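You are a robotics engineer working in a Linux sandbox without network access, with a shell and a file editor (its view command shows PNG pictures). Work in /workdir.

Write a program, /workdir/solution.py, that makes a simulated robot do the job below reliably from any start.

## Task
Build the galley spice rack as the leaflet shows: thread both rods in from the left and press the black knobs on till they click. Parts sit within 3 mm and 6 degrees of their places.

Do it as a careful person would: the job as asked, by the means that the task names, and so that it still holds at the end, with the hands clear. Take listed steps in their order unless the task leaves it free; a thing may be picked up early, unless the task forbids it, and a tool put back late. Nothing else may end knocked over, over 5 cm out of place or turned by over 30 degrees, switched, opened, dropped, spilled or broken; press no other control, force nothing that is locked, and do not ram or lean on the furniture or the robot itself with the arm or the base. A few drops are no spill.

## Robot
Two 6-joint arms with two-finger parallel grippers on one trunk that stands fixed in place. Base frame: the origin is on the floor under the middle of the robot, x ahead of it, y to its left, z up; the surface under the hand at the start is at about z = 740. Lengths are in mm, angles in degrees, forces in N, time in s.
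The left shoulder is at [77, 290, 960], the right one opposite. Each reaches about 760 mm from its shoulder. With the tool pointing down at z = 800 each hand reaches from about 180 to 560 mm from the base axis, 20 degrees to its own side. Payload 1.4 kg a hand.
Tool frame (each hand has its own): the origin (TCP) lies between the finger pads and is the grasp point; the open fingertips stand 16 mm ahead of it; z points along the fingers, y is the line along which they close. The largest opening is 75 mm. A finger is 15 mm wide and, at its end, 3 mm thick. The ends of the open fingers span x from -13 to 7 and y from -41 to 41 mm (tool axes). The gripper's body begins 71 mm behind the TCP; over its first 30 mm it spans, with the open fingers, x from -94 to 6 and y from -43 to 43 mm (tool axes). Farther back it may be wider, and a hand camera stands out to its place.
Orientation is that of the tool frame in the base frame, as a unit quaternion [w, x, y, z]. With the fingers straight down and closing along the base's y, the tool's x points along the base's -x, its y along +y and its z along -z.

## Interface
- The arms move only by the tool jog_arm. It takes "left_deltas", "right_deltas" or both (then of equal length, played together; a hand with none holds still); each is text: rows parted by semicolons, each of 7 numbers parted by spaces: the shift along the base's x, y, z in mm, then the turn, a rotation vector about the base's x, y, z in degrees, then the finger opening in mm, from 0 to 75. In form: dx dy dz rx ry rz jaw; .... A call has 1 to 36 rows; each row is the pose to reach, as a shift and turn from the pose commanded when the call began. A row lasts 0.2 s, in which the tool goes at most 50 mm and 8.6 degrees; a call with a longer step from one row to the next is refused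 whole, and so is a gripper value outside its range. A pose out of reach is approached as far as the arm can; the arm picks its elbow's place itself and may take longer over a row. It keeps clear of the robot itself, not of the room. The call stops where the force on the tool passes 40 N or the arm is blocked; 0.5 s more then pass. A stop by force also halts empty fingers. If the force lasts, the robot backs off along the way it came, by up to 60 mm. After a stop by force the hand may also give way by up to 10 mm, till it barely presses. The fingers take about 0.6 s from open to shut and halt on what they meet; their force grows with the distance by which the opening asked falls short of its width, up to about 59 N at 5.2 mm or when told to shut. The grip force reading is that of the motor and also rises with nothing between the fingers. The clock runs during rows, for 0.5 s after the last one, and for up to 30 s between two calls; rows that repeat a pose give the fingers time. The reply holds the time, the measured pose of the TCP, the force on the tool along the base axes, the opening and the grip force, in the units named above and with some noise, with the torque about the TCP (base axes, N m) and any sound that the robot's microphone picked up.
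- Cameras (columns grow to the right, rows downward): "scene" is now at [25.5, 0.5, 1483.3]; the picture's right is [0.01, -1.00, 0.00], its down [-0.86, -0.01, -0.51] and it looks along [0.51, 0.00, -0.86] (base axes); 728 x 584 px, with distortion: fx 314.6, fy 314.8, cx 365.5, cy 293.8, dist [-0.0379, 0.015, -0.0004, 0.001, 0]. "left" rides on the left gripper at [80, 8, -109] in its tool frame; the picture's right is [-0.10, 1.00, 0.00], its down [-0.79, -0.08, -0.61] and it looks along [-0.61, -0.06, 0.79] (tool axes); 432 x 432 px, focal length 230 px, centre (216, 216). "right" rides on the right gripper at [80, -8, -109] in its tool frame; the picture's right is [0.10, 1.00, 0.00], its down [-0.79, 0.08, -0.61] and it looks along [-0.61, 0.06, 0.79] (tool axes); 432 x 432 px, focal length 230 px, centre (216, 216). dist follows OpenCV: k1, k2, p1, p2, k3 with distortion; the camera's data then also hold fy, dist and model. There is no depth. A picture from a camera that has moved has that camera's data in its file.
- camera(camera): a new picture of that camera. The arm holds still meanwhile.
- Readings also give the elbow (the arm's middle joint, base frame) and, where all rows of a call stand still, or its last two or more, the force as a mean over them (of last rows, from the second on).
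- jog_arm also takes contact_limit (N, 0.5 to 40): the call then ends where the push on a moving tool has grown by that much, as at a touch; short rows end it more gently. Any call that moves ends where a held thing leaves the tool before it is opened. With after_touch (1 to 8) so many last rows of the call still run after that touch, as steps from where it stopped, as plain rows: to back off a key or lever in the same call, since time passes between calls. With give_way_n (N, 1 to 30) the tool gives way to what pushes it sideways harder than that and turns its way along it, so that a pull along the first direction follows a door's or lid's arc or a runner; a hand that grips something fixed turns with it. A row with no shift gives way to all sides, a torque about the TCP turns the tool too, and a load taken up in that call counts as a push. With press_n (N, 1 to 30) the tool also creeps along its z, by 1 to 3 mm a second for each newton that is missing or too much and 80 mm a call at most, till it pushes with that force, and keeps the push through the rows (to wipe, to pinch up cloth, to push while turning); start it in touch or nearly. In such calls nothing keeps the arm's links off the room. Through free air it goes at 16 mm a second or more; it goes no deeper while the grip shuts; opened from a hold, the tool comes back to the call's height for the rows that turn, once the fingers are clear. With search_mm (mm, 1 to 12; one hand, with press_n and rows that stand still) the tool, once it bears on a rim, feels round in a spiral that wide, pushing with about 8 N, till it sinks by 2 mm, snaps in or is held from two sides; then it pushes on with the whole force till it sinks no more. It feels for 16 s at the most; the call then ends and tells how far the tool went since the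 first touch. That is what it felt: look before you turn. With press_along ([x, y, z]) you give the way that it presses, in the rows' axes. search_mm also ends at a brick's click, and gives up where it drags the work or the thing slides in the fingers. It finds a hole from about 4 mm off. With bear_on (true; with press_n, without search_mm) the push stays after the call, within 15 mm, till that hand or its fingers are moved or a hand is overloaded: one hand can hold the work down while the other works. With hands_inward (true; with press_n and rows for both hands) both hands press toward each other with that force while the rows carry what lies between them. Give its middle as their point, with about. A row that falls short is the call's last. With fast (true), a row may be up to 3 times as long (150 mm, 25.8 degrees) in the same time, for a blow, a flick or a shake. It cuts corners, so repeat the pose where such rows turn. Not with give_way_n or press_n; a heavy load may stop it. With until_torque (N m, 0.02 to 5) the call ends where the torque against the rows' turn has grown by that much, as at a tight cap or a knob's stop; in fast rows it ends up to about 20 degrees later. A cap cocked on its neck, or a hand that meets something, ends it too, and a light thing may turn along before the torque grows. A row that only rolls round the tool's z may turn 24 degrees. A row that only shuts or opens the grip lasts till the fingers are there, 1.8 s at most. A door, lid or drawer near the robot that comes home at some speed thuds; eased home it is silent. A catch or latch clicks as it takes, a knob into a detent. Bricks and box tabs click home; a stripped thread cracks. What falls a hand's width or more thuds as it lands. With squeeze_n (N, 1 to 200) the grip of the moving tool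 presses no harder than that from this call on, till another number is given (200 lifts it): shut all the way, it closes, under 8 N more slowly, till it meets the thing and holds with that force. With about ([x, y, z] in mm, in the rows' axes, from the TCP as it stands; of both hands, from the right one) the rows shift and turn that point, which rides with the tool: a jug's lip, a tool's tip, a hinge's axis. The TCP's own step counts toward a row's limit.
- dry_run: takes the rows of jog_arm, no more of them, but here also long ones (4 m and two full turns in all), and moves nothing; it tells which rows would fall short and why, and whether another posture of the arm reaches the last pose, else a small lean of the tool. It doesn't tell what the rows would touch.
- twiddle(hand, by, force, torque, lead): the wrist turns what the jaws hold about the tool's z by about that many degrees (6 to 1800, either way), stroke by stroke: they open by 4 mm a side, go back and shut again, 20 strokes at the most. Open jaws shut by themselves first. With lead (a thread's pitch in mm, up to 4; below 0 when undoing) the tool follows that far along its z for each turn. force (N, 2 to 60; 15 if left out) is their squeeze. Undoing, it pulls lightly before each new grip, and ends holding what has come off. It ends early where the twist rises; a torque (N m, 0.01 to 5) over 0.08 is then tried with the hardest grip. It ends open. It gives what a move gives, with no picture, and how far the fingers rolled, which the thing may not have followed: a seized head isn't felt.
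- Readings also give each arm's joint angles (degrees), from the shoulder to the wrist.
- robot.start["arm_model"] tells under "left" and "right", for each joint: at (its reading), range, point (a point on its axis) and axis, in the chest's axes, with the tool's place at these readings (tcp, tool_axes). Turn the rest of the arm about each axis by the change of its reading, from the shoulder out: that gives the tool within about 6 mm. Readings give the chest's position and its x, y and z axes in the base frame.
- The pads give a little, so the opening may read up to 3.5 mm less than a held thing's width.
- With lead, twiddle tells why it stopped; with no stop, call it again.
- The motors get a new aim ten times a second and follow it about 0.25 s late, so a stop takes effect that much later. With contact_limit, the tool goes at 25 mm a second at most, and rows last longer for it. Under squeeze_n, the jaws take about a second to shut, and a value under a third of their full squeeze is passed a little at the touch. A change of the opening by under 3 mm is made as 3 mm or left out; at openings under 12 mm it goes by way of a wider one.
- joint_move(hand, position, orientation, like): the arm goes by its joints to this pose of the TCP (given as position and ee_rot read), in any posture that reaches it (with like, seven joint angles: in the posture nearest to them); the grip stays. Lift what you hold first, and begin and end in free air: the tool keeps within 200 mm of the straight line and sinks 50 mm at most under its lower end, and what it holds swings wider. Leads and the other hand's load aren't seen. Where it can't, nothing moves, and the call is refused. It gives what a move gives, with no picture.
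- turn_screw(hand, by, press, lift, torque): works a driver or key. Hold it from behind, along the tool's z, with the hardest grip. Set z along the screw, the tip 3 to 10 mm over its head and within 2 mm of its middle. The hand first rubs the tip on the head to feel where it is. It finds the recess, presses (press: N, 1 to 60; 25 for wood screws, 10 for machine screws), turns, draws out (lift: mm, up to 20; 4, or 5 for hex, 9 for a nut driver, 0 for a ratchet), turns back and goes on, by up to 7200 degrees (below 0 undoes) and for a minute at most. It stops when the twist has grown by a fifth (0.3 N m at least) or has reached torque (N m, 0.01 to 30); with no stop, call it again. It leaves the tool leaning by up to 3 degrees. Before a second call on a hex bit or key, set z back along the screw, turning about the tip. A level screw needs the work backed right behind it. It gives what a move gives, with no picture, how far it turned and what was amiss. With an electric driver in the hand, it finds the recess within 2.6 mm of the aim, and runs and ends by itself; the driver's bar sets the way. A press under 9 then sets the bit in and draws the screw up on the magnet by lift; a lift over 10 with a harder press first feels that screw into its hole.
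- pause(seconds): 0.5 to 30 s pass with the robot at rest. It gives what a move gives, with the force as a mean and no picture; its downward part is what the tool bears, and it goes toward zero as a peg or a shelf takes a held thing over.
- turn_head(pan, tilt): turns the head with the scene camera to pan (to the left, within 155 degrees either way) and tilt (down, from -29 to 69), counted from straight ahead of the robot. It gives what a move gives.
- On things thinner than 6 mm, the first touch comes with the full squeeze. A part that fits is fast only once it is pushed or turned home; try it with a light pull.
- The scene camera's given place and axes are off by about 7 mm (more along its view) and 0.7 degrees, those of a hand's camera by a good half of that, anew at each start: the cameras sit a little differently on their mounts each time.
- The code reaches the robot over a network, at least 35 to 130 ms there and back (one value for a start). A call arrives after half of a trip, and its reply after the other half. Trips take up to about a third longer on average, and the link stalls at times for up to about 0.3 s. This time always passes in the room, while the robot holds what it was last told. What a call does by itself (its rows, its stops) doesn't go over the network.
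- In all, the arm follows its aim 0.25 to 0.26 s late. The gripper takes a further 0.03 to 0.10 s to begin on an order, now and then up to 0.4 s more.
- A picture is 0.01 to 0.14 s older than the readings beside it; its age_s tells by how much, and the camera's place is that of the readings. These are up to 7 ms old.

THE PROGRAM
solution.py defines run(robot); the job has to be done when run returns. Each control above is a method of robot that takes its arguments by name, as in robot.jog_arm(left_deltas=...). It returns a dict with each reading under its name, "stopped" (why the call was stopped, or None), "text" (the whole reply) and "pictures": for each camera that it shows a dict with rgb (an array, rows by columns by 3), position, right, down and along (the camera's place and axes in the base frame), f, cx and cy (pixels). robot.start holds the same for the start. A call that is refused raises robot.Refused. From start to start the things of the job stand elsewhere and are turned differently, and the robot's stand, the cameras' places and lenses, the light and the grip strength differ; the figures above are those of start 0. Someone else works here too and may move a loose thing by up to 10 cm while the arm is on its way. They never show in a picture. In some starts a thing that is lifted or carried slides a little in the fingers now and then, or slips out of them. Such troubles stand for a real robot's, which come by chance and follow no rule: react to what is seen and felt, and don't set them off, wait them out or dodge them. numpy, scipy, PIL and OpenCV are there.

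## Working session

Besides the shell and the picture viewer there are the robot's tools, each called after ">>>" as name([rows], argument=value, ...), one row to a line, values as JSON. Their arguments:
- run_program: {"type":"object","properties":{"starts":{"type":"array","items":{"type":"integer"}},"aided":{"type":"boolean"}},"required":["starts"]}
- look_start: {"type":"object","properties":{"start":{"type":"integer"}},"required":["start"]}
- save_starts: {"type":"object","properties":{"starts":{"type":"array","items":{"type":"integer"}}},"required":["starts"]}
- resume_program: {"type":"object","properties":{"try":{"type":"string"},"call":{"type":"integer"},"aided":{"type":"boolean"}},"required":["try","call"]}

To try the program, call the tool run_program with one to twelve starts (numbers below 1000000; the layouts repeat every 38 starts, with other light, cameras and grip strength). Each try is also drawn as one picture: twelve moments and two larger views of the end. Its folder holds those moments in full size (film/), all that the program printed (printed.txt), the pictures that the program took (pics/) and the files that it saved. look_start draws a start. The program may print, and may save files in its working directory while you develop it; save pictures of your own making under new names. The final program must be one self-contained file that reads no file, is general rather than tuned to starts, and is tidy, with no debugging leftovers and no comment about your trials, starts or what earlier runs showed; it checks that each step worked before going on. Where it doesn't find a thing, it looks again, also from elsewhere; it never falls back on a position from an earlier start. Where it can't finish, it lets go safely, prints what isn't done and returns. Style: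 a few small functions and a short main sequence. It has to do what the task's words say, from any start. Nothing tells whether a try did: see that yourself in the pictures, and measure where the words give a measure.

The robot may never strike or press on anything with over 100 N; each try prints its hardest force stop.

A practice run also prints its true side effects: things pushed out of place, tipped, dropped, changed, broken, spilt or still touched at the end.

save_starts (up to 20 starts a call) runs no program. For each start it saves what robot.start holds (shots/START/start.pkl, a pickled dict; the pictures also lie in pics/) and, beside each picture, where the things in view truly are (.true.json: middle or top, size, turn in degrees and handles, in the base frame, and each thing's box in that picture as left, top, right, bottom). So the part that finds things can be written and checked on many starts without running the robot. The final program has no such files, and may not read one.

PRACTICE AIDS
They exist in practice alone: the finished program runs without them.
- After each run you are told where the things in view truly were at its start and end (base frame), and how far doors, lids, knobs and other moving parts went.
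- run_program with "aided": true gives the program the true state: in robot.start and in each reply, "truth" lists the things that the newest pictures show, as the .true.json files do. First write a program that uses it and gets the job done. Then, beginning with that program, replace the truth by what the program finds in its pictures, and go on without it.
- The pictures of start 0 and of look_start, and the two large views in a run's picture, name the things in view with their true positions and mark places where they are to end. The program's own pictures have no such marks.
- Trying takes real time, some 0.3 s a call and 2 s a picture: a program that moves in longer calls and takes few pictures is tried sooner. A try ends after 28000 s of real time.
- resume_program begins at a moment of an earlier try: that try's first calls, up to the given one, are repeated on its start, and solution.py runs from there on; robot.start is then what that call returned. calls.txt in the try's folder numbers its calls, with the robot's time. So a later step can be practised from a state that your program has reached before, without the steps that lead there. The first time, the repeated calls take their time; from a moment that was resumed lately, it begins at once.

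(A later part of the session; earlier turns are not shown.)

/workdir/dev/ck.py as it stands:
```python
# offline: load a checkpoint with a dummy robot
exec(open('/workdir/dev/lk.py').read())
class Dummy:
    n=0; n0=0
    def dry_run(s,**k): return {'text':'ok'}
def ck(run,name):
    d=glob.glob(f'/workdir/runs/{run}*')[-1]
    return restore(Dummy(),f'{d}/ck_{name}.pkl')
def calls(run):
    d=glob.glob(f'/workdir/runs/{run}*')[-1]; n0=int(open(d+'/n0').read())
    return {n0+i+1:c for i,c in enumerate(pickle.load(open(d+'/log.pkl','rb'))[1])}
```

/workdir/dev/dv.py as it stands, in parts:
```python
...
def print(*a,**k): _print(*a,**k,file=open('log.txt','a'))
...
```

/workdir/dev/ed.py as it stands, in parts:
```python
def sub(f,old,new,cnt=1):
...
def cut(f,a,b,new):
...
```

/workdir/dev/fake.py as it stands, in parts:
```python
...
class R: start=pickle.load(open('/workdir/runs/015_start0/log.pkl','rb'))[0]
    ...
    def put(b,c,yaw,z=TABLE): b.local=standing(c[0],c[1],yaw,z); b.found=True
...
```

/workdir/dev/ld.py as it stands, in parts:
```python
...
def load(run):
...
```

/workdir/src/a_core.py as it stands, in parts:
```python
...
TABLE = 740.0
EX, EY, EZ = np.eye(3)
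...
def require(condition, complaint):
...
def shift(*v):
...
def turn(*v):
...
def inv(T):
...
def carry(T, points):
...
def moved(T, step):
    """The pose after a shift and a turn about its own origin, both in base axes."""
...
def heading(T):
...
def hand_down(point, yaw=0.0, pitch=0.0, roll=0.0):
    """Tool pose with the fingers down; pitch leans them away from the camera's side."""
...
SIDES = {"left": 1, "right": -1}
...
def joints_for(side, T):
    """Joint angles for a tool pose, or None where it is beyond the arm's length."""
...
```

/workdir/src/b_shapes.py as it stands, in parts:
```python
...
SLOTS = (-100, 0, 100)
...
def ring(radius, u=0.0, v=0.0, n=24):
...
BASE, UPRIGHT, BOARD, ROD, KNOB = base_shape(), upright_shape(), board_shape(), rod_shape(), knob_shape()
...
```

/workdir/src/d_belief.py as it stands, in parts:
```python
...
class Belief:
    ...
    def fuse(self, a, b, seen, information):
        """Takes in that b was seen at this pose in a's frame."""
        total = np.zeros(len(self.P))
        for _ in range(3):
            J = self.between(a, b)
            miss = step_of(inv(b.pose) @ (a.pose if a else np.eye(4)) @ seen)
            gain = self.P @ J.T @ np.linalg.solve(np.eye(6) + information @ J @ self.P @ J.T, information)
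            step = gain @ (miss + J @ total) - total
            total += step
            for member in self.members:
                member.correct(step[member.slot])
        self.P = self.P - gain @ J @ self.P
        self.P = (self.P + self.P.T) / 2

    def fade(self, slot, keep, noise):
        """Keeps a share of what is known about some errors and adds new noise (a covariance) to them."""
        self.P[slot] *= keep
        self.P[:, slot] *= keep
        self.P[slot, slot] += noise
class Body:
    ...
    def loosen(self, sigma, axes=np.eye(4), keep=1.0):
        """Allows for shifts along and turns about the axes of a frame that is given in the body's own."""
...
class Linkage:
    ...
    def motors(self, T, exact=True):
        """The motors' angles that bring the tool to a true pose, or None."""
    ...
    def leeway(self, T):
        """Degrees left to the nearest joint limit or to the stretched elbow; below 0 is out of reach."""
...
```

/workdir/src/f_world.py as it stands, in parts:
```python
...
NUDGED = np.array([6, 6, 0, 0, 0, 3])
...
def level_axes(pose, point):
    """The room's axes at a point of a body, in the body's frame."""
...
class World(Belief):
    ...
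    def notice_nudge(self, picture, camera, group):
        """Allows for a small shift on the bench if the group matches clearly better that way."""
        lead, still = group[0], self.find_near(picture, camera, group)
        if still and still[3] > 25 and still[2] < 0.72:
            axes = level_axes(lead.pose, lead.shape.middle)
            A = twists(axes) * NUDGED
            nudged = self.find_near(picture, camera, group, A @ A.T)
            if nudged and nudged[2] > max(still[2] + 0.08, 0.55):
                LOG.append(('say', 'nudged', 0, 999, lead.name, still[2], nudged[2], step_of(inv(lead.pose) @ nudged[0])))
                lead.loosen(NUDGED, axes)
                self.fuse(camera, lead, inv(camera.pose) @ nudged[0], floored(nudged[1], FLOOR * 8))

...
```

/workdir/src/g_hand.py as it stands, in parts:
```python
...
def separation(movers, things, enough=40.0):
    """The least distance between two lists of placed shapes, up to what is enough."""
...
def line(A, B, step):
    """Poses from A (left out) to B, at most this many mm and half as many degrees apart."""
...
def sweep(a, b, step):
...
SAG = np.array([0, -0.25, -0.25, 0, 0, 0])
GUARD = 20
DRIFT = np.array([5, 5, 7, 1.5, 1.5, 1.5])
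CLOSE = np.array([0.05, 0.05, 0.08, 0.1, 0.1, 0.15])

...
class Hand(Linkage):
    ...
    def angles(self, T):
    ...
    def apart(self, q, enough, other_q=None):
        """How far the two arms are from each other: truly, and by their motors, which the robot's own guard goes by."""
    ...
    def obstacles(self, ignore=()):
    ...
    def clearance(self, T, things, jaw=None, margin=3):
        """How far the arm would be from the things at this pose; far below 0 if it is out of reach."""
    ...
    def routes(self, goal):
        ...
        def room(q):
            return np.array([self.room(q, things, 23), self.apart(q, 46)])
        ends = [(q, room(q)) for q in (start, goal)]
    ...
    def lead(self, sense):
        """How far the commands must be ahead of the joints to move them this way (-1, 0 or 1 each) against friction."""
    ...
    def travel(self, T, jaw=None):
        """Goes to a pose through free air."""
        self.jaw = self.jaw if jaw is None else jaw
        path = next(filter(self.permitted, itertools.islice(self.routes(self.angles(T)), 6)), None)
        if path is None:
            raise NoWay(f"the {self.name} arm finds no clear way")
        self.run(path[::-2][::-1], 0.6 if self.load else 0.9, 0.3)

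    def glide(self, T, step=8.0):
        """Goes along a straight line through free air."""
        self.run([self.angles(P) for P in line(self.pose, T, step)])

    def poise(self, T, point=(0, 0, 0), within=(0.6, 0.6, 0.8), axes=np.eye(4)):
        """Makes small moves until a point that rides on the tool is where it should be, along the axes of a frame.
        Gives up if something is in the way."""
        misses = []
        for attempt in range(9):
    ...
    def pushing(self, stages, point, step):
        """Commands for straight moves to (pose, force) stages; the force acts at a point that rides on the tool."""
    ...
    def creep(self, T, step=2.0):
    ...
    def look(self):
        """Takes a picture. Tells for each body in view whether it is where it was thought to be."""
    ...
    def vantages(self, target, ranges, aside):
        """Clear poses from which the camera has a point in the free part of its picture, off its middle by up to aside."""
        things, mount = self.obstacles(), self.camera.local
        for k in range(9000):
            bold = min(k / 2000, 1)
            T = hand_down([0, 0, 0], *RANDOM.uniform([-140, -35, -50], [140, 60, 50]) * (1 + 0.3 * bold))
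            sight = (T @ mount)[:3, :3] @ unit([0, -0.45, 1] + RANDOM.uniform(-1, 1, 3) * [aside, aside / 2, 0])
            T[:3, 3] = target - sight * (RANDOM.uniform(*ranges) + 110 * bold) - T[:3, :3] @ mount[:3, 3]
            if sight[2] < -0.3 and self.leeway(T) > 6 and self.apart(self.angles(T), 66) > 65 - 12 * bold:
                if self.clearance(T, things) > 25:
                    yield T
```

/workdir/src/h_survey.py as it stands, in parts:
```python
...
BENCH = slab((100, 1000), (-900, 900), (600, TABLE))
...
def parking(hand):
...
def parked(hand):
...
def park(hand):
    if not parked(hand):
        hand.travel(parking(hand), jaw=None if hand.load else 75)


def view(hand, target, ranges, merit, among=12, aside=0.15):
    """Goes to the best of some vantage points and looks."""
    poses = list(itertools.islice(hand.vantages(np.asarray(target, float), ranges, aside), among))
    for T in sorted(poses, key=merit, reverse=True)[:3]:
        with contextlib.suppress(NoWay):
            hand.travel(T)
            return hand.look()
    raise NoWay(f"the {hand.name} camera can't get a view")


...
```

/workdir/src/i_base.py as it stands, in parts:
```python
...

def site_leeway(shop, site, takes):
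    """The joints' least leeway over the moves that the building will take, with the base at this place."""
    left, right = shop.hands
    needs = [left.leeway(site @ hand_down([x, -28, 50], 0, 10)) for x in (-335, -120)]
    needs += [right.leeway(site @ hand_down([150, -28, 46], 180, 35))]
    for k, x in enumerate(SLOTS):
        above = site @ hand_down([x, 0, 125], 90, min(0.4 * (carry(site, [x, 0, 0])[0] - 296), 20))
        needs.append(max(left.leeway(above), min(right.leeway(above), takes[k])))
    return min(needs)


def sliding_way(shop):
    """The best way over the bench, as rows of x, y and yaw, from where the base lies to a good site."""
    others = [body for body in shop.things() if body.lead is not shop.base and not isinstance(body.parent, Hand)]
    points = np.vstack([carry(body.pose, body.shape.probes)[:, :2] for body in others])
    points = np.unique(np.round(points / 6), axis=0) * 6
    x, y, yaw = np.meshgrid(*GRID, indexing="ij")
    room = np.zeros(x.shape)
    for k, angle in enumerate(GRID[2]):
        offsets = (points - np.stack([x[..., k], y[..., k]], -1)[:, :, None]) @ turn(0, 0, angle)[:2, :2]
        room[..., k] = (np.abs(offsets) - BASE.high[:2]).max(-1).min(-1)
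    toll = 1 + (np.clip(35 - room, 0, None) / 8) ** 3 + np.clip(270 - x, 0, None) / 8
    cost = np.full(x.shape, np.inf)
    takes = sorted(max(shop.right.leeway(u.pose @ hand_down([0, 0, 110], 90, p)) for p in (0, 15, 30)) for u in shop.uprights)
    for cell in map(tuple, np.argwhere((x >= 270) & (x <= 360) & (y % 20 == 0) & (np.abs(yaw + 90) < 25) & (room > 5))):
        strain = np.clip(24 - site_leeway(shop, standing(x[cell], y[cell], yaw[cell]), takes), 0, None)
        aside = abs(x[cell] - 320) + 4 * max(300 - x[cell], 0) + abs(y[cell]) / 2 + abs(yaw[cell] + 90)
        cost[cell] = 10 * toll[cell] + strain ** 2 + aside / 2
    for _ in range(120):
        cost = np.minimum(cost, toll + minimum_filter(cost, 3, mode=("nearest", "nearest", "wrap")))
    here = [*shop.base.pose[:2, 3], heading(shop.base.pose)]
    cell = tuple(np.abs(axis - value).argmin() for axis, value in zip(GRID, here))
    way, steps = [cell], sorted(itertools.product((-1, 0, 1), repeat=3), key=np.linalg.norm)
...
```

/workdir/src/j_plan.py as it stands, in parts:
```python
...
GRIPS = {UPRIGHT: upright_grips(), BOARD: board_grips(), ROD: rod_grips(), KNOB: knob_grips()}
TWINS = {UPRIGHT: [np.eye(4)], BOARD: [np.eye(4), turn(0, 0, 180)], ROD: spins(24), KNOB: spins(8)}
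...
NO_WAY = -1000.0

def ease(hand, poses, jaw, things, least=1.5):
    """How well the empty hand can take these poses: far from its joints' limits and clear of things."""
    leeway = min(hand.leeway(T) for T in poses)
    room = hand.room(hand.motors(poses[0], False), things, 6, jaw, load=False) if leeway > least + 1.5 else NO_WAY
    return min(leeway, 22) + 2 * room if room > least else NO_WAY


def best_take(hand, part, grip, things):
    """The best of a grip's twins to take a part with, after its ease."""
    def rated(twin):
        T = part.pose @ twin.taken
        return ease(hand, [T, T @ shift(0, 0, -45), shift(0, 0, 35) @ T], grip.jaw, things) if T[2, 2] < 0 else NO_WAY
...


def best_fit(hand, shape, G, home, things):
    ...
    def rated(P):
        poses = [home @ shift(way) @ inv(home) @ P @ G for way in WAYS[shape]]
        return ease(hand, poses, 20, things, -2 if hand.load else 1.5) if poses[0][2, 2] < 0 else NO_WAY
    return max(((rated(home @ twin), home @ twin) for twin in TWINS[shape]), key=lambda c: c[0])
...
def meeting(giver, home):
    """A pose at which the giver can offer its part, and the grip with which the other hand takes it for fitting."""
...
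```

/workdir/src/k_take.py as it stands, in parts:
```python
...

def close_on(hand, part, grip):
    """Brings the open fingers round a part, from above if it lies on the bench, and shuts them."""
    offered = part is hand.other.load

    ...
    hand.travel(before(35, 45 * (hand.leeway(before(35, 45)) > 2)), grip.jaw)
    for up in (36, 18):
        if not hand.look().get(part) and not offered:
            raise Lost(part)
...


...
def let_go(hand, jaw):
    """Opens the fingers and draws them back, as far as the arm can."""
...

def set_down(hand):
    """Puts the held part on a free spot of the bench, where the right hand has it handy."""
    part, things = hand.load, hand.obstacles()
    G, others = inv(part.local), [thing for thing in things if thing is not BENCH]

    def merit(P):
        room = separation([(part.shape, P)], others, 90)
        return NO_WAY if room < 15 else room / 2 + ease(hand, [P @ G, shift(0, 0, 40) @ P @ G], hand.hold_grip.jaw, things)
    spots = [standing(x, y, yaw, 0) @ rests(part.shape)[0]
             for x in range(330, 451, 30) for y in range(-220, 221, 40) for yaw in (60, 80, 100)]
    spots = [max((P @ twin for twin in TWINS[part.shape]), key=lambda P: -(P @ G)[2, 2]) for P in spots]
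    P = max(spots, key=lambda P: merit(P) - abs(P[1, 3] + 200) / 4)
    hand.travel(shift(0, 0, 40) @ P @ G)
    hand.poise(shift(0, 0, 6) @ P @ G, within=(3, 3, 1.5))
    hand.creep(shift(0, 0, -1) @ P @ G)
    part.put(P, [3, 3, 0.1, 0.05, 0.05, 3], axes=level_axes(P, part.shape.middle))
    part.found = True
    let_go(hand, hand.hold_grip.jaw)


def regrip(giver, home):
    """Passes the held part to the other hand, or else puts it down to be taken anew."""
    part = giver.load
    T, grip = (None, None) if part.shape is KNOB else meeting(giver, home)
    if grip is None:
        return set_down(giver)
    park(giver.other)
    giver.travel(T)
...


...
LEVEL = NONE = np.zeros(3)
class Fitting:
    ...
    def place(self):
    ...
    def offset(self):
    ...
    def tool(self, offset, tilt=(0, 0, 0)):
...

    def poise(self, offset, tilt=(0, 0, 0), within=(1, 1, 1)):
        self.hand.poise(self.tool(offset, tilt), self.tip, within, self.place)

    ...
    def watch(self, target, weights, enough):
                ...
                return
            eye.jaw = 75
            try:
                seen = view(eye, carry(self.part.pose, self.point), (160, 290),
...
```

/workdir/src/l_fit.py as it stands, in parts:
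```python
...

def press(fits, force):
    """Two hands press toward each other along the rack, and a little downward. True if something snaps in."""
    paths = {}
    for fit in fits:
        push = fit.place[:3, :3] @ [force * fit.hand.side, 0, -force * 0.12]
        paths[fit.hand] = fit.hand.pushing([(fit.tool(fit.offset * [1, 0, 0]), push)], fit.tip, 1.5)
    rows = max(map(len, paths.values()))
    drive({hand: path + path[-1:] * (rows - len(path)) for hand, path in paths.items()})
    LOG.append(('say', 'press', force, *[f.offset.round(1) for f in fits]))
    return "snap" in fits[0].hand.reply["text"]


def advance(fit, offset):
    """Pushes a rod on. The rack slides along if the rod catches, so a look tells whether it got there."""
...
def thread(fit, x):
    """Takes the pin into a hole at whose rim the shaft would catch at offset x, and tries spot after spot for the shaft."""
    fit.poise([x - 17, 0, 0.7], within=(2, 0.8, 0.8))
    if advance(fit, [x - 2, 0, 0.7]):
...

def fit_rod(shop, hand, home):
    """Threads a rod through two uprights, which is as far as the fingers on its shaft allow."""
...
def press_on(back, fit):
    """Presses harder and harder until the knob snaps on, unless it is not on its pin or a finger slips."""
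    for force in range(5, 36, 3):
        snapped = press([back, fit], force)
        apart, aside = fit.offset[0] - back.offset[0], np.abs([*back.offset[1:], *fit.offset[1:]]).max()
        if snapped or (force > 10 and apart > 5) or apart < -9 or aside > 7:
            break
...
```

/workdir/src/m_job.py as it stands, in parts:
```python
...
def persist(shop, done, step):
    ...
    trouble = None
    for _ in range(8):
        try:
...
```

```bash
cd /workdir && cat > dev/jj.py <<'E'
# joint-level view of calls: jj.py RUN hand a b
exec(open('/workdir/dev/ck.py').read())
run,name,a,b=sys.argv[1],sys.argv[2],int(sys.argv[3]),int(sys.argv[4]); side=SIDES[name]
d=glob.glob(f'/workdir/runs/{run}*')[-1]; st,log=pickle.load(open(d+'/log.pkl','rb'))
def rd(o):
    w,*v=o[name+'_ee_rot']; T=shift(o[name+'_position']); T[:3,:3]=Rotation.from_quat([*v,w]).as_matrix(); return T
nom=rd(st); lastq=None
for i,(n,k,o) in enumerate(log,1):
    if n=='jog_arm':
        if name+'_deltas' in k:
            rows=k[name+'_deltas'].split(';'); nom=moved(nom,np.array(rows[-1].split(),float))
            if o['stopped']: nom=rd(o)
            q=joints_for(side,rd(o)); c=joints_for(side,nom)
            if a<=i<=b: print(i,len(rows),'q',q.round(1),'cmd-q',None if c is None else (c-q).round(1),'dq',(q-lastq).round(1),rd(o)[:3,3].round(0))
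            lastq=q
E
python3 dev/jj.py 067_start11 left 268 310 | sed 's/  */ /g'; python3 dev/jj.py 067_start10 left 238 252 | sed 's/  */ /g'
```

```text
268 15 q [-32.2 49. -12. 9.5 -11.3 59.1] cmd-q [ 0.5 1.2 0.2 -0.9 0.4 0.7] dq [ 4.7 28.9 -21.6 -38.4 2.2 5.2] [573. -17. 841.]
270 10 q [-32.5 59.5 -24.1 10.7 -9.9 58.9] cmd-q [-0.1 1.4 -0.9 0.7 0.6 -0.5] dq [ -0.3 10.6 -12.1 1.1 1.4 -0.2] [600. -34. 809.]
271 5 q [-32.5 59. -23. 10.6 -9.7 58.9] cmd-q [-0.2 -2.3 0.2 1.1 0.6 -0. ] dq [-0. -0.6 1.1 -0.1 0.2 0. ] [597. -32. 808.]
273 6 q [-32.2 62.4 -26.3 10.5 -10. 59.1] cmd-q [ 0.1 1.7 -1.5 1.1 -0.8 0.7] dq [ 0.3 3.4 -3.3 -0.1 -0.3 0.2] [605. -34. 794.]
274 7 q [-32.1 66. -29.9 10.5 -10.3 59.4] cmd-q [ 0.5 1.8 -1.8 1.3 -0.8 0.9] dq [ 0.1 3.7 -3.6 -0.1 -0.3 0.3] [611. -37. 778.]
275 5 q [-32. 66.4 -30.9 11.4 -10.2 59.7] cmd-q [ 0.6 1.6 -1.2 0.6 -0.2 0.7] dq [ 0.1 0.4 -1. 0.9 0. 0.2] [613. -36. 779.]
276 5 q [-31.8 66.2 -31. 11.3 -10.2 59.7] cmd-q [ 0.6 -2.4 0.8 -1.2 -1. 0.1] dq [ 0.2 -0.2 -0.1 -0.1 0.1 0. ] [615. -35. 782.]
277 5 q [-31.8 66.3 -29.9 10.3 -10.2 59.6] cmd-q [ 0.7 -0.5 0.4 -0.7 -1.1 0.2] dq [ 0. 0.1 1.1 -1. -0. -0.1] [613. -34. 776.]
278 5 q [-31.7 66. -31.7 11.6 -10.3 59.6] cmd-q [ 0.7 -2.2 0.1 0.1 -1.1 0.1] dq [ 0. -0.3 -1.8 1.3 -0.1 0. ] [618. -36. 788.]
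279 7 q [-31.8 66.5 -29.9 10.4 -10.2 59.6] cmd-q [ 0.5 1.6 0.6 -0.8 -0.5 0.1] dq [-0. 0.4 1.8 -1.1 0.1 -0. ] [612. -33. 774.]
280 3 q [-31.8 66.5 -29.8 10.4 -10.3 59.6] cmd-q [ 0.5 1.6 0.5 -0.8 -0.4 0.1] dq [ 0. 0. 0.1 -0.1 -0. 0. ] [612. -33. 773.]
281 18 q [-31. 55.3 -19. 11. -10.7 60.2] cmd-q [ 0.7 -2.3 1. 0.1 -1.1 0.8] dq [ 0.8 -11.2 10.8 0.6 -0.5 0.5] [595. -13. 819.]
283 26 q [15.8 -8.9 13.2 72.4 -2.8 15.7] cmd-q [ 1.1 -0.9 0.8 0.8 0.4 -0.1] dq [ 46.7 -64.3 32.2 61.4 7.9 -44.5] [ 292. 369. 1019.]
294 25 q [-31.6 48.4 -12.6 11.1 -10.1 59.2] cmd-q [-0.1 1.3 -0.7 -1.6 -0.9 1. ] dq [-47.4 57.3 -25.7 -61.3 -7.2 43.5] [577. -9. 847.]
296 11 q [-32.4 58.9 -22. 10.4 -9.8 58.7] cmd-q [-0.5 2. -2.2 1.2 0.6 -0.5] dq [-0.8 10.6 -9.4 -0.7 0.3 -0.5] [594. -29. 802.]
297 6 q [-32.7 58.8 -24.6 11.5 -9.9 58.9] cmd-q [-0.5 -1.6 -0.6 0.5 0.1 -0. ] dq [-0.2 -0.2 -2.6 1.1 -0.2 0.2] [600. -37. 818.]
299 7 q [-32.5 63.1 -26.7 11.1 -9.9 59.2] cmd-q [ 0.2 1.6 -0.9 -1.2 -1. 0.7] dq [ 0.2 4.3 -2.1 -0.4 0. 0.3] [602. -35. 787.]
300 5 q [-32.4 62.8 -26.8 10.8 -10.2 59.2] cmd-q [ 0.2 -2.4 0.8 -1.3 -1. 0. ] dq [ 0.1 -0.3 -0.1 -0.3 -0.2 -0. ] [604. -36. 792.]
301 5 q [-32.4 62.7 -26.7 10.6 -10.1 59.2] cmd-q [ 0.3 -2.6 0.9 -1.2 -0.4 0. ] dq [ 0. -0.1 0.1 -0.2 0.1 0. ] [604. -36. 792.]
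302 5 q [-32.5 62.3 -26.6 10.7 -10.2 59.2] cmd-q [ 0.1 -2.4 1. -0.4 -1. 0. ] dq [-0.1 -0.4 0.1 0.1 -0.1 -0. ] [604. -37. 796.]
303 5 q [-32.4 62.5 -26.2 10.7 -10.2 59.2] cmd-q [ 0.3 1.2 0.8 -0.4 -0.3 0. ] dq [ 0.1 0.3 0.4 0. -0. -0. ] [602. -35. 791.]
304 6 q [-32.3 62.3 -26.3 10.8 -10.2 59.2] cmd-q [ 0.3 -2.4 -0.8 -0.5 -0.3 0.1] dq [ 0.1 -0.3 -0.1 0.1 0. -0. ] [604. -34. 794.]
305 7 q [-32. 65.3 -30.2 10.3 -10.6 59.8] cmd-q [ 0.5 2. -0.6 -0.8 -1. 0.5] dq [ 0.3 3. -3.9 -0.5 -0.4 0.6] [615. -39. 789.]
306 6 q [-31.9 65.5 -30.3 10.3 -10.5 59.7] cmd-q [ 0.6 2.4 0.5 0.7 -0.2 -0.8] dq [ 0.1 0.2 -0. 0. 0.1 -0.1] [616. -38. 787.]
307 3 q [-31.9 65.6 -30.4 10.6 -10.6 59.7] cmd-q [ 0.5 2.4 0.7 0.5 -0.1 -0.8] dq [ 0.1 0.1 -0.2 0.2 -0.1 0. ] [616. -38. 787.]
308 19 q [-31.3 54.6 -18.8 10. -10.7 60.2] cmd-q [ 0.7 -2.5 1.6 0.5 -1.1 0.8] dq [ 0.6 -11. 11.7 -0.5 -0. 0.5] [596. -18. 828.]
310 25 q [16.6 -9.8 15.5 71.7 -3.5 16.3] cmd-q [ 0.7 -0.8 0.6 0.8 0.9 -0.4] dq [ 47.9 -64.3 34.3 61.7 7.2 -43.9] [ 285. 370. 1011.]
241 26 q [-14.2 49.9 -39.8 65.5 -12.4 80.8] cmd-q [ 0.3 0.8 0.3 -0. -0.7 0.8] dq [ 22.6 32.5 -55.9 10.4 -12.7 128. ] [574. 177. 907.]
243 11 q [-14.9 54. -35.5 58.6 -12.4 79.9] cmd-q [-0.4 1.3 0.5 -1.2 -0.1 -0.6] dq [-0.7 4.1 4.3 -7. 0. -0.9] [576. 170. 853.]
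244 5 q [-15. 53.9 -37. 58.7 -12.3 79.9] cmd-q [-0.4 -0.5 -0. -0.8 -0.7 -0.1] dq [-0.2 -0. -1.5 0.1 0.1 0. ] [582. 167. 861.]
246 7 q [-15.1 55.2 -35. 55. -12.4 79.8] cmd-q [-0.5 1.7 0.5 -0.2 -0.7 -0.8] dq [-0.1 1.3 2. -3.7 -0.1 -0. ] [586. 165. 843.]
247 5 q [-15.2 55.4 -35.2 55.2 -12.3 80. ] cmd-q [-0.5 1.3 0.2 0.6 -0.2 -0.4] dq [-0.1 0.2 -0.2 0.2 0.1 0.1] [586. 164. 842.]
248 5 q [-15.2 55.2 -34.9 54.9 -12.4 79.6] cmd-q [-0.3 1. 0.7 0.6 -0.5 -0.6] dq [ 0. -0.1 0.4 -0.3 -0.1 -0.4] [585. 164. 842.]
249 7 q [-15.2 56.5 -32.5 52.1 -12.4 79.9] cmd-q [-0.2 1.4 0.6 -0.7 0.1 0.5] dq [-0. 1.3 2.3 -2.8 0.1 0.3] [583. 165. 820.]
250 5 q [-15.1 56.4 -32.3 52.1 -12.4 79.8] cmd-q [-0.1 1.4 -0.6 0.7 0.1 0. ] dq [ 0.1 -0.1 0.2 0.1 -0. -0.1] [582. 166. 820.]
251 5 q [-15.2 57. -32.8 52.8 -12.4 79.8] cmd-q [-0.2 0.9 -0.1 0. 0.1 0. ] dq [-0.1 0.5 -0.5 0.7 0. 0. ] [580. 165. 818.]
252 3 q [-15.2 57. -32.8 52.8 -12.4 79.8] cmd-q [-0.2 0.9 -0.1 0. 0.1 0. ] dq [-0. 0. -0. 0. 0. -0.] [580. 165. 818.]
```

```bash
cd /workdir && for s in 1 9 10; do grep -B1 '!!.*upright doesn' runs/067_start$s/log.txt | grep -v '^==\|^--' | sed 's/  */ /g; s/\[at //g' | cut -c1-520 | sed "s/^/$s: /"; done; for s in 1 2 7; do grep -B16 '!!.*rod misses' runs/067_start$s/log.txt | grep -o 'doubt [0-9.]*\|advance \[[^]]*\] \[[^]]*\]\|!!.*' | sed 's/  */ /g;s/advance//' | tr '\n' ' ' | cut -c1-900; echo; done
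```

```text
1: [doubt 0.44] [ 2.9 3.6 16.7] [-4.1 -7.4 -0.6]] [ 3.3 3.3 35. ] [-0.2 0.1 -0.1]]
1: !! 1 @166: the upright doesn't go into its slot
1: [doubt 0.41] [-1.4 -0.9 12.6] [-5.2 -6.7 -0.2]] [-2.2 2.2 15.4] [-4.2 -3.1 0. ]] [-7.9 7.7 14.5] [-3. -1.7 0.4]] [-6.6 8. 38.2] [-0.1 -0.4 0.2]]
1: !! 1 @181: the upright doesn't go into its slot
1: [doubt 0.41] [poise 8 [-1. -1. -2.6]] [-1.8 -1.4 14.9] [-4.9 -6.4 -0.4]] [-7.9 9.9 15.4] [-2.9 -2.4 0.8]] [-8.1 9.8 30.1] [-0.4 -0.1 0.2]]
1: !! 1 @201: the upright doesn't go into its slot
9: [doubt 0.54] [ 1.7 -0.8 14.8] [ 4.9 -7.2 -0.1]] [ 0.4 -2. 15.3] [ 4. -3.3 -0.2]] [-0.3 -2.3 15.1] [ 4. -3.2 0.2]] [-0.9 -2.8 15. ] [ 4.1 -3.1 0.2]] [-3. -3.3 14.6] [ 3.7 -2.5 0. ]] [-1.8 -2.7 32.9] [ 0.2 -0.4 -0.1]]
9: !! 1 @131: the upright doesn't go into its slot
10: [doubt 0.47] [poise 9 [4.4 1.5 2. ]] [-1.1 1.5 16.2] [-4.4 -7. -0.2]] [-1.4 2.3 15.2] [-4. -3.1 -0.1]] [-2.9 3.9 14.7] [-3.9 -2.9 0.2]] [-4. 2.7 32.4] [-0.2 0.3 -0. ]]
10: !! 1 @147: the upright doesn't go into its slot
10: [doubt 0.47] [-1.5 0.3 14.2] [-4.8 -6.8 -0. ]] [-2.5 1.8 14.5] [-4.1 -3.2 0. ]] [-2.6 2.1 14.5] [-3.9 -2.7 0.2]] [-3.8 4.2 14. ] [-3.8 -2.6 0.2]] [-3.3 4.5 13.8] [-3.5 -2.6 0.2]] [-3.9 6.2 13.6] [-3.2 -2.5 -0.2]] [-3.8 6.6 13.5] [-3.2 -2.5 0.1]] [-4.2 8. 13.7] [-2.8 -2.5 -0.2]] [-3.5 7.3 34.4] [-0.1 0.1 -0.1]]
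10: !! 1 @165: the upright doesn't go into its slot
!! 7 @484: the left arm finds no clear way doubt 8.51 doubt 2.32 doubt 1.62  [-212.5 0. 0.7] [-219.24 0.75 -1.48] !! 7 @508: the rod misses a hole 

doubt 0.52 doubt 2.05 doubt 0.45 doubt 9.73 doubt 2.09 doubt 1.85 doubt 1.43  [-212.5 0. 0.7] [-218.44 -9.02 3.01] !! 5 @304: the rod misses a hole 

 [-200.5 0. 0.7] [-201.98 0.94 1.35]  [-128. 0. 0.7] [-129.94 -0.63 1.7 ]  [-112.5 0. 0.7] [-112.5 -0.98 1.41]  [-100.5 0. 0.7] [-100.32 0.66 2.18]  [-79. 0. 0.4] [-78.31 0.29 0.02] doubt 10.67 doubt 2.14 doubt 1.58  [-212.5 0. 0.7] [-218.39 -2.83 1.3 ] !! 7 @399: the rod misses a hole 
```

```bash
cd /workdir && python3 - <<'E'
exec(open('dev/ed.py').read())
# 1 jaw
sub('g_hand.py','''        """Goes to a pose through free air."""
        self.jaw = self.jaw if jaw is None else jaw
''','''        """Goes to a pose through free air. The fingers open no wider before it is there."""
        self.jaw = min(self.jaw, 75 if jaw is None else jaw)
''')
sub('g_hand.py','''        self.run(path[::-2][::-1], 0.6 if self.load else 0.9, 0.3)
''','''        self.run(path[::-2][::-1], 0.6 if self.load else 0.9, 0.3)
        if jaw is not None and jaw > self.jaw:
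            self.grip(jaw)
''')
sub('g_hand.py','''np.array([self.room(q, things, 23), self.apart(q, 46)])''','''np.array([self.room(q, things, 23, None if self.load else self.jaw), self.apart(q, 46)])''')
sub('h_survey.py','''            hand.travel(T)
            return hand.look()''','''            hand.travel(T, None if hand.load else 75)
            return hand.look()''')
sub('g_hand.py','''if self.clearance(T, things) > 25:''','''if self.clearance(T, things, None if self.load else 75) > 25:''')
sub('k_take.py','''            eye.jaw = 75
''','')
sub('h_survey.py','''    if not parked(hand):
        hand.travel(parking(hand), jaw=None if hand.load else 75)''','''    if not parked(hand):
        hand.travel(parking(hand))''')
# 5 run-up
cut('g_hand.py','    def glide(','    def poise(','''    def glide(self, T, step=8.0):
        """Goes along a straight line through free air. A stretched arm lands better if it always comes from above."""
        goal = self.angles(T)
        if goal[2] < 0 and np.abs(goal - self.q)[1:3].min() < 2:
            return self.run(sweep(self.q, goal + RUN_UP, 1.5) + sweep(goal + RUN_UP, goal, 1))
        self.run([self.angles(P) for P in line(self.pose, T, step)])

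''')
sub('g_hand.py','GUARD = 20\n','GUARD = 20\nRUN_UP = np.array([0, -2.5, 3, -2, 0, 0])\n')
# 2 press
cut('l_fit.py','def press(fits','    rows = max(','''def press(fits, force):
    """Two hands press toward each other along the rack; the one that holds the knob also keeps the rack down.
    True if something snaps in."""
    paths = {}
    for fit in fits:
        across = [0, 0, -0.1 * force] if fit.hand.load else fit.offset * [0, -0.2, -0.2]
        push = fit.place[:3, :3] @ (force * fit.hand.side * EX + across)
        paths[fit.hand] = fit.hand.pushing([(fit.tool(fit.offset * [1, 0, 0]), push)], fit.tip, 1.5)
''')
sub('l_fit.py','for force in range(5, 36, 3):','for force in (5, 9, 13, 17, 20, 23, 26, 29, 32, 35, 38):')
sub('l_fit.py','or aside > 7:','or aside > 9:')
# 3 loosen
sub('k_take.py','''    for up in (36, 18):
''','''    if not offered:
        part.lead.loosen(NUDGED / 4, level_axes(part.lead.pose, part.lead.shape.middle))
    for up in (36, 18):
''')
sub('k_take.py','''    close_on(hand, part, grip)
    hand.creep(''','''    holder = part.lead
    close_on(hand, part, grip)
    if holder is not part:
        holder.loosen(NUDGED)
    hand.creep(''')
sub('f_world.py','still[3] > 25 and','still[3] > 12 and')
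# 4 site
cut('i_base.py','def site_leeway(','def sliding_way(','''def upright_takes(shop):
    """For each hand and pitch how easily the uprights can be taken, the easiest first."""
    def eased(hand, upright, pitch):
        grip = next(grip for grip in GRIPS[UPRIGHT] if not grip.lean)._replace(pose=hand_down([0, -6, 72], 90, pitch))
        return 99 if upright in shop.fitted or upright is hand.load else best_take(hand, upright, grip, hand.obstacles())[0]
    return {(hand, pitch): sorted((eased(hand, upright, pitch) for upright in shop.uprights), reverse=True)
            for hand in shop.hands for pitch in (-10, 0, 10, 20)}


def site_leeway(shop, site, takes):
    """The joints' least leeway over the moves that the building will take, with the base at this place.
    Near the robot's body the hands can't lean back far."""
    left, right = shop.hands
    needs = [left.leeway(site @ hand_down([x, -28, 50], 0, 10)) for x in (-335, -120)]
    needs += [right.leeway(site @ hand_down([150, -28, 46], 180, 35))]
    for k, x in list(enumerate(SLOTS[::-1]))[len(shop.fitted):]:
        best, most = -99, 0.4 * (carry(site, [x, 0, 0])[0] - 292)
        for (hand, pitch), eases in takes.items():
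            if pitch <= most and min(eases[k], 24) > best:
                best = max(best, min(eases[k], hand.leeway(site @ hand_down([x, -6, 125], 90, pitch))))
        needs.append(best)
    return min(needs)


''')
cut('i_base.py','    takes = sorted(','    for cell in map','    takes = upright_takes(shop)\n')
sub('j_plan.py','''def ease(hand, poses, jaw, things, least=1.5):''','''def ease(hand, poses, jaw, things, slack=0):''')
cut('j_plan.py','    room = hand.room(hand.motors(poses[0]','\n\ndef best_take','''    room = hand.room(hand.motors(poses[0], False), things, 6, jaw, load=False) if leeway > 3 - slack / 2 else NO_WAY
    return min(leeway, 22) + 2 * room - 20 * (room < 1.5) if room > 1.5 - slack else NO_WAY
''')
sub('j_plan.py','-2 if hand.load else 1.5)','6 if hand.load else 3)')
# 6 thread
cut('l_fit.py','''    fit.poise([x - 17, 0, 0.7]''','def fit_rod','''    for _ in range(3):
        fit.poise([x - 17, 0, 0.7], within=(2, 0.8, 0.8))
        if advance(fit, [x - 2, 0, 0.7]):
            break
        fit.push(([x - 20, *fit.offset[1:]], LEVEL, NONE), step=2.5)
    else:
        return False
    for y, z in [(0, 0), (0, 0), *ring(1.2, n=5), *ring(2.2, n=7)]:
        fit.poise([x - 3, y, z + 0.7], within=(1.5, 0.5, 0.5))
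        if advance(fit, [x + 10, y, z + 0.7]):
            return True
    return False


''')
sub('m_job.py','for _ in range(8):','for _ in range(12):')
# 8 set down
cut('k_take.py','def set_down(','def regrip(','''def set_down(hand):
    """Lays the held part on a free spot of the bench, if possible where the right hand has it handy."""
    part, things = hand.load, hand.obstacles()
    G, others = inv(part.local), [thing for thing in things if thing is not BENCH]

    def laid(x, y, R):
        return shift(x, y, TABLE - carry(R, part.shape.corners)[:, 2].min()) @ R

    def merit(P):
        room = separation([(part.shape, P)], others, 90)
        handy = room / 2 - abs(P[1, 3] + 200) / 4 - abs(heading(P) - 80) / 10
        return NO_WAY * 2 if room < 15 else handy + ease(hand, [P @ G, shift(0, 0, 40) @ P @ G], hand.hold_grip.jaw, things)
    if part.shape.stuff == "wood":
        lies = [G @ turn(lean, 0, 0) @ inv(G) for lean in (-50, 50)]
    else:
        lies = [max(TWINS[part.shape], key=lambda twin: -(twin @ G)[2, 2])]
    P = max((laid(x, y, turn(0, 0, yaw) @ lie) for x in range(330, 451, 40) for y in range(-260, 261, 40)
             for yaw in (-90, 0, 60, 80, 100, 180) for lie in lies), key=merit)
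    hand.travel(shift(0, 0, 40) @ P @ G)
    hand.poise(shift(0, 0, 6) @ P @ G, within=(3, 3, 1.5))
    hand.creep(shift(0, 0, -1) @ P @ G)
    part.put(P, [3, 3, 0.1, 0.05, 0.05, 3], axes=level_axes(P, part.shape.middle))
    part.found = True
    let_go(hand, hand.hold_grip.jaw)


''')
sub('k_take.py','''    """Passes the held part to the other hand, or else puts it down to be taken anew."""
    part = giver.load
    T, grip = (None, None) if part.shape is KNOB else meeting(giver, home)
    if grip is None:
        return set_down(giver)
''','''    """Passes the held part to the other hand; a knob is put down to be taken anew."""
    part = giver.load
    if part.shape is KNOB:
        return set_down(giver)
    T, grip = meeting(giver, home)
    require(grip, f"the {part.name} can't be handed over")
''')
E
grep -n "taking > 0\|best_fit(taker" src/j_plan.py
(python3 dev/p6.py 4 6 8 10 20 26 32 0 2 > /tmp/p6a.txt 2>&1 &) ; timeout 570 python3 dev/p6.py 7 9 13 15 19 35 37 1 3 > /tmp/p6b.txt 2>&1; sleep 5; cat /tmp/p6a.txt /tmp/p6b.txt | sort -n
```

```text
81:            if taking > 0 and grip.fits and hand in fitters:
97:             if grip.fits and not grip.lean and best_fit(taker, part.shape, grip.pose, home, things)[0] > 20
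0 [320.   0. -90.] 5s l33 l34 l34 B l23 R l24 l22 K p2.7 r25 p2.3 r21
1 [330. -20. -82.] 6s l32 l34 l34 B l27 R l27 l24 K p3.3 r27 p2.2 r26
2 [320.   0. 270.] 6s l33 l33 l33 B l4 R r20* r15* K p3.2 r25 p2.3 r22
3 [320.  20. -82.] 6s l34 l34 l35 B r13 R r18* r14* K p3.1 r17 p2.0 r2
4 [350. -60. 270.] 5s r31 l33 l34 B l29 R l27 l20 K p3.7 r22 p2.4 r17
6 [ 320. -100.  -90.] 5s r27 l33 l34 B r28 R l28 r19* K p3.3 r26 p2.4 r22
7 [360. -40. 262.] 5s l31 l34 l34 B l24 R l24 l23 K p3.8 r20 p2.7 r15
8 [310.   0. -82.] 5s l32 l34 l34 B l28 R l28 l16 K p3.1 r27 p2.0 r16
9 [310. -60. -82.] 5s r27 l34 l34 B l31 R l28 l28 K p2.9 r26 p2.3 r20
10 [310.   0. -82.] 5s l32 l34 l34 B l23 R l27 r19* K p3.1 r27 p2.0 r22
13 [330. -20. -82.] 6s l32 l34 l34 B l29 R l27 l25 K p3.3 r23 p2.2 r21
15 [ 360. -120. -112.] 4s r34 r34 l34 B l27 R l23 l21 K p3.7 r22 p3.3 r22
19 [360. -40. -98.] 5s r31 l34 l34 B l27 R l24 l25 K p3.8 r26 p2.7 r22
20 [360. -40. -98.] 5s l31 l34 l34 B r26 R l26 l23 K p3.8 r19 p2.7 r14
26 [330. -60. -82.] 5s r29 l34 l34 B l32 R l28 l28 K p3.7 r22 p2.3 r21
32 [ 350. -140.  -98.] 5s r33 r32 l34 B r29 R r15* r11* K p4.1 r27 p3.1 r23
35 [ 320. -100.  270.] 5s r27 l33 l34 B r30 R r17* r14* K p3.7 r27 p2.4 r-2*relay
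37 [330. -20. -82.] 5s l32 l34 l34 B l30 R l28 l28 K p3.3 r26 p2.2 r22
```

```bash
cd /workdir && ls && wc -l src/*.py && cat mk.sh && cat dev/e19.py && cat dev/full.py && cat dev/dv.py
```

```text
dev
mk.sh
old
pics
runs
shots
solution.py
src
start0
tab.py
  164 src/a_core.py
  160 src/b_shapes.py
  162 src/c_look.py
  155 src/d_belief.py
   79 src/e_match.py
  134 src/f_world.py
  357 src/g_hand.py
  158 src/h_survey.py
  120 src/i_base.py
  118 src/j_plan.py
  186 src/k_take.py
  239 src/l_fit.py
   82 src/m_job.py
 2114 total
#!/bin/bash
cd /workdir; cat src/[a-y]_*.py dev/dv.py dev/full.py $1 > solution.py
def main(robot):
    LOUD[:]=[0]; shop=Workshop(robot); play(shop); tr(shop)
def tr(shop):
    o=shop.left.robot.camera(camera='scene').get('truth')
    if o: print('  T',[(t['name'][-4:],[int(v) for v in t['centre']]) for t in o if any(k in t['name'] for k in ('end knob','guard','base','rack ')) and t['centre'][0]<385])
STEP=[0,0]; SAID=[]; LAST=[99]
class Enough(Exception): pass
def HOOK(shop,t):
    k,n=STEP[0],shop.left.robot.n
    if t is None:
        if n!=shop.left.robot.n0: checkpoint(shop,str(k))
        STEP[:]=[k+1,0]
        if k>=LAST[0]: raise Enough
    else:
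        flush(); print(f"!! {k} @{n}: {t}"); SAID.append(f"{k}@{n}:{str(t)[4:36]}"); checkpoint(shop,f'{k}x{STEP[1]}'); STEP[1]+=1
def play(shop,last=99):
    LAST[0]=last
    try: build(shop); SAID.append('END%d'%len(shop.fitted))
    except Enough: pass
    finally: _print('; '.join(SAID),shop.left.robot.n)


# ================================================================ development harness
import pickle, time, sys, os, traceback
np.set_printoptions(precision=2,suppress=True,linewidth=170)
class Rec:
    def __init__(s,r): s.r=r; s.start=r.start; s.log=[]; s.Refused=r.Refused; s.truth={}; s.n0=0
    def __getstate__(s): return {'n0':s.n0+len(s.log)}
    def __setstate__(s,d): s.__dict__.update(d)
    def __getattr__(s,n):
        f=getattr(s.r,n)
        def g(**k):
            o=f(**k); s.log.append((n,k,o))
            if o.get('stopped'): print('   STOP',s.n,n,o['stopped'])
            for l in o['text'].split('\n'):
                if 'out of reach' in l or 'fall short' in l or 'leant' in l or 'sound' in l or 'hear' in l or 'click' in l or 'thud' in l: print('   SOUND',s.n,l[:150])
            return o
        return g
    @property
    def n(s): return s.n0+len(s.log)
    def save(s): open('n0','w').write(str(s.n0)); pickle.dump((s.start,s.log),open('log.pkl','wb'))
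def overlay(rgb,pic,C,W,s=2):
    im=cv2.resize(rgb,None,fx=s,fy=s,interpolation=cv2.INTER_CUBIC)
    for b in W.known():
        v=View(pic,C,b.pose,*W.scene([b]))
        for p,ba,o in zip((v.uv+.5)*s-.5,v.bare,v.outline): cv2.circle(im,(int(round(p[0]*8)),int(round(p[1]*8))),5,(0,255,0) if ba else (0,255,255) if o else (255,0,255),-1,cv2.LINE_AA,3)
    return im
_look=Hand.look; LOUD=[1]
def look(s,*a,**k):
    flush(); os.makedirs('ov',exist_ok=True); Pk(open(f'ov/{s.robot.n+1:03d}.pkl','wb')).dump(s); o=_look(s,*a,**k); pickle.dump(s.robot.log[-1][2]['pictures'][s.name],open(f'ov/{s.robot.n:03d}.shot','wb'))
    LOG[:]=[l for l in LOG if LOUD[0]>1 or (LOUD[0] and l[0]!='gripper' and l[3]>(90 if l[2]>.5 else 25) or l[0] in LOUD[1:])]; LOG and (print(f'  look {s.robot.n} {s.name[0]}',end=' '), flush(True))
    cv2.imwrite(f'ov/{s.robot.n:03d}.jpg',overlay(s.robot.log[-1][2]['pictures'][s.name]['rgb'],s.picture,s.camera.pose,s.world)[:700,:,::-1],[1,92])
    return o
Hand.look=look
def fmt(l):
    if l[0]=='search': return f'    search {l[1]}{l[2][:4]}'
    if l[0]=='poise': return f'[poise {l[1]} {l[2].round(1)}]'
    if l[0]=='say': return '['+' '.join(str(np.round(x,2)) if not isinstance(x,str) else x for x in l[1:])+']'
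    return f'{l[0][:9]}{"*" if l[1]>1 else ""}:{l[2]:.2f}/{l[3]:.0f}/{np.linalg.norm(l[4][:3]):.1f}'
OUT=[]
_print=print
def print(*a,**k): _print(*a,**k,file=open('log.txt','a'))
def flush(force=False):
    LOG[:]=[l for l in LOG if LOUD[0]>1 or not (l[0]=='say' and l[1]=='push' or l[0]=='poise' and l[1]<8)]
    if LOG or force: print(' '.join(map(fmt,LOG)).replace('np.float64',''))
    del LOG[:]
SHAPES={k:v for k,v in globals().items() if isinstance(v,Shape)}
class Pk(pickle.Pickler):
    def persistent_id(s,o):
        if isinstance(o,Shape):
            for k,v in SHAPES.items():
                if v is o: return ('S',k)
        if isinstance(o,Grip): return ('G',tuple(o))
        if isinstance(o,Picture) or (isinstance(o,np.ndarray) and o.ndim==3 and o.dtype==np.uint8): return ('N',None)
        if isinstance(o,type) and o.__name__ in ('Workshop','World','Hand','Body','Rec','Shape'): return ('S',o.__name__)
class Up(pickle.Unpickler):
    def persistent_load(s,p): return globals()[p[1]] if p[0]=='S' else Grip(*p[1]) if p[0]=='G' else None
def checkpoint(shop,name):
    flush(); print(f'== {name} at call {shop.left.robot.n} t={shop.left.reply["t"]} cpu={time.process_time():.0f}')
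    for h in shop.hands: h.reply={k:v for k,v in h.reply.items() if k!='pictures'}
    Pk(open(f'ck_{name}.pkl','wb')).dump(shop)
def restore(robot,path):
    shop=Up(open(path,'rb')).load(); n0=shop.left.robot.n0; robot.n0=n0
    shop.world.screens=[]; shop.robot=robot
    for h in shop.hands:
        h.robot=robot; h.picture=Picture({'f':230,'cx':216,'cy':216,'rgb':np.ones((432,432,3))},1)
        if not hasattr(h,'drift'): h.drift=np.zeros(6)
        if not hasattr(h,'force'): h.force=np.zeros(3)
        if not hasattr(h,'doubt'): h.friction,h.sense,h.doubt=FRICTION,np.zeros(6),np.tile(np.eye(2)*.3**2,(6,1,1))
    return shop
def show(T): return np.r_[T[:3,3],rotvec(T)]
def truth(shop,name):
    o=shop.left.robot.camera(camera='scene'); return [(t['centre'],t['yaw'],t['tilt']) for t in o.get('truth',[]) if name in t['name']]
def run(robot):
    robot=Rec(robot)
    try: main(robot)
    except Exception: flush(); print(traceback.format_exc()); _print(traceback.format_exc()[-600:])
    finally: flush(); robot.save()
```

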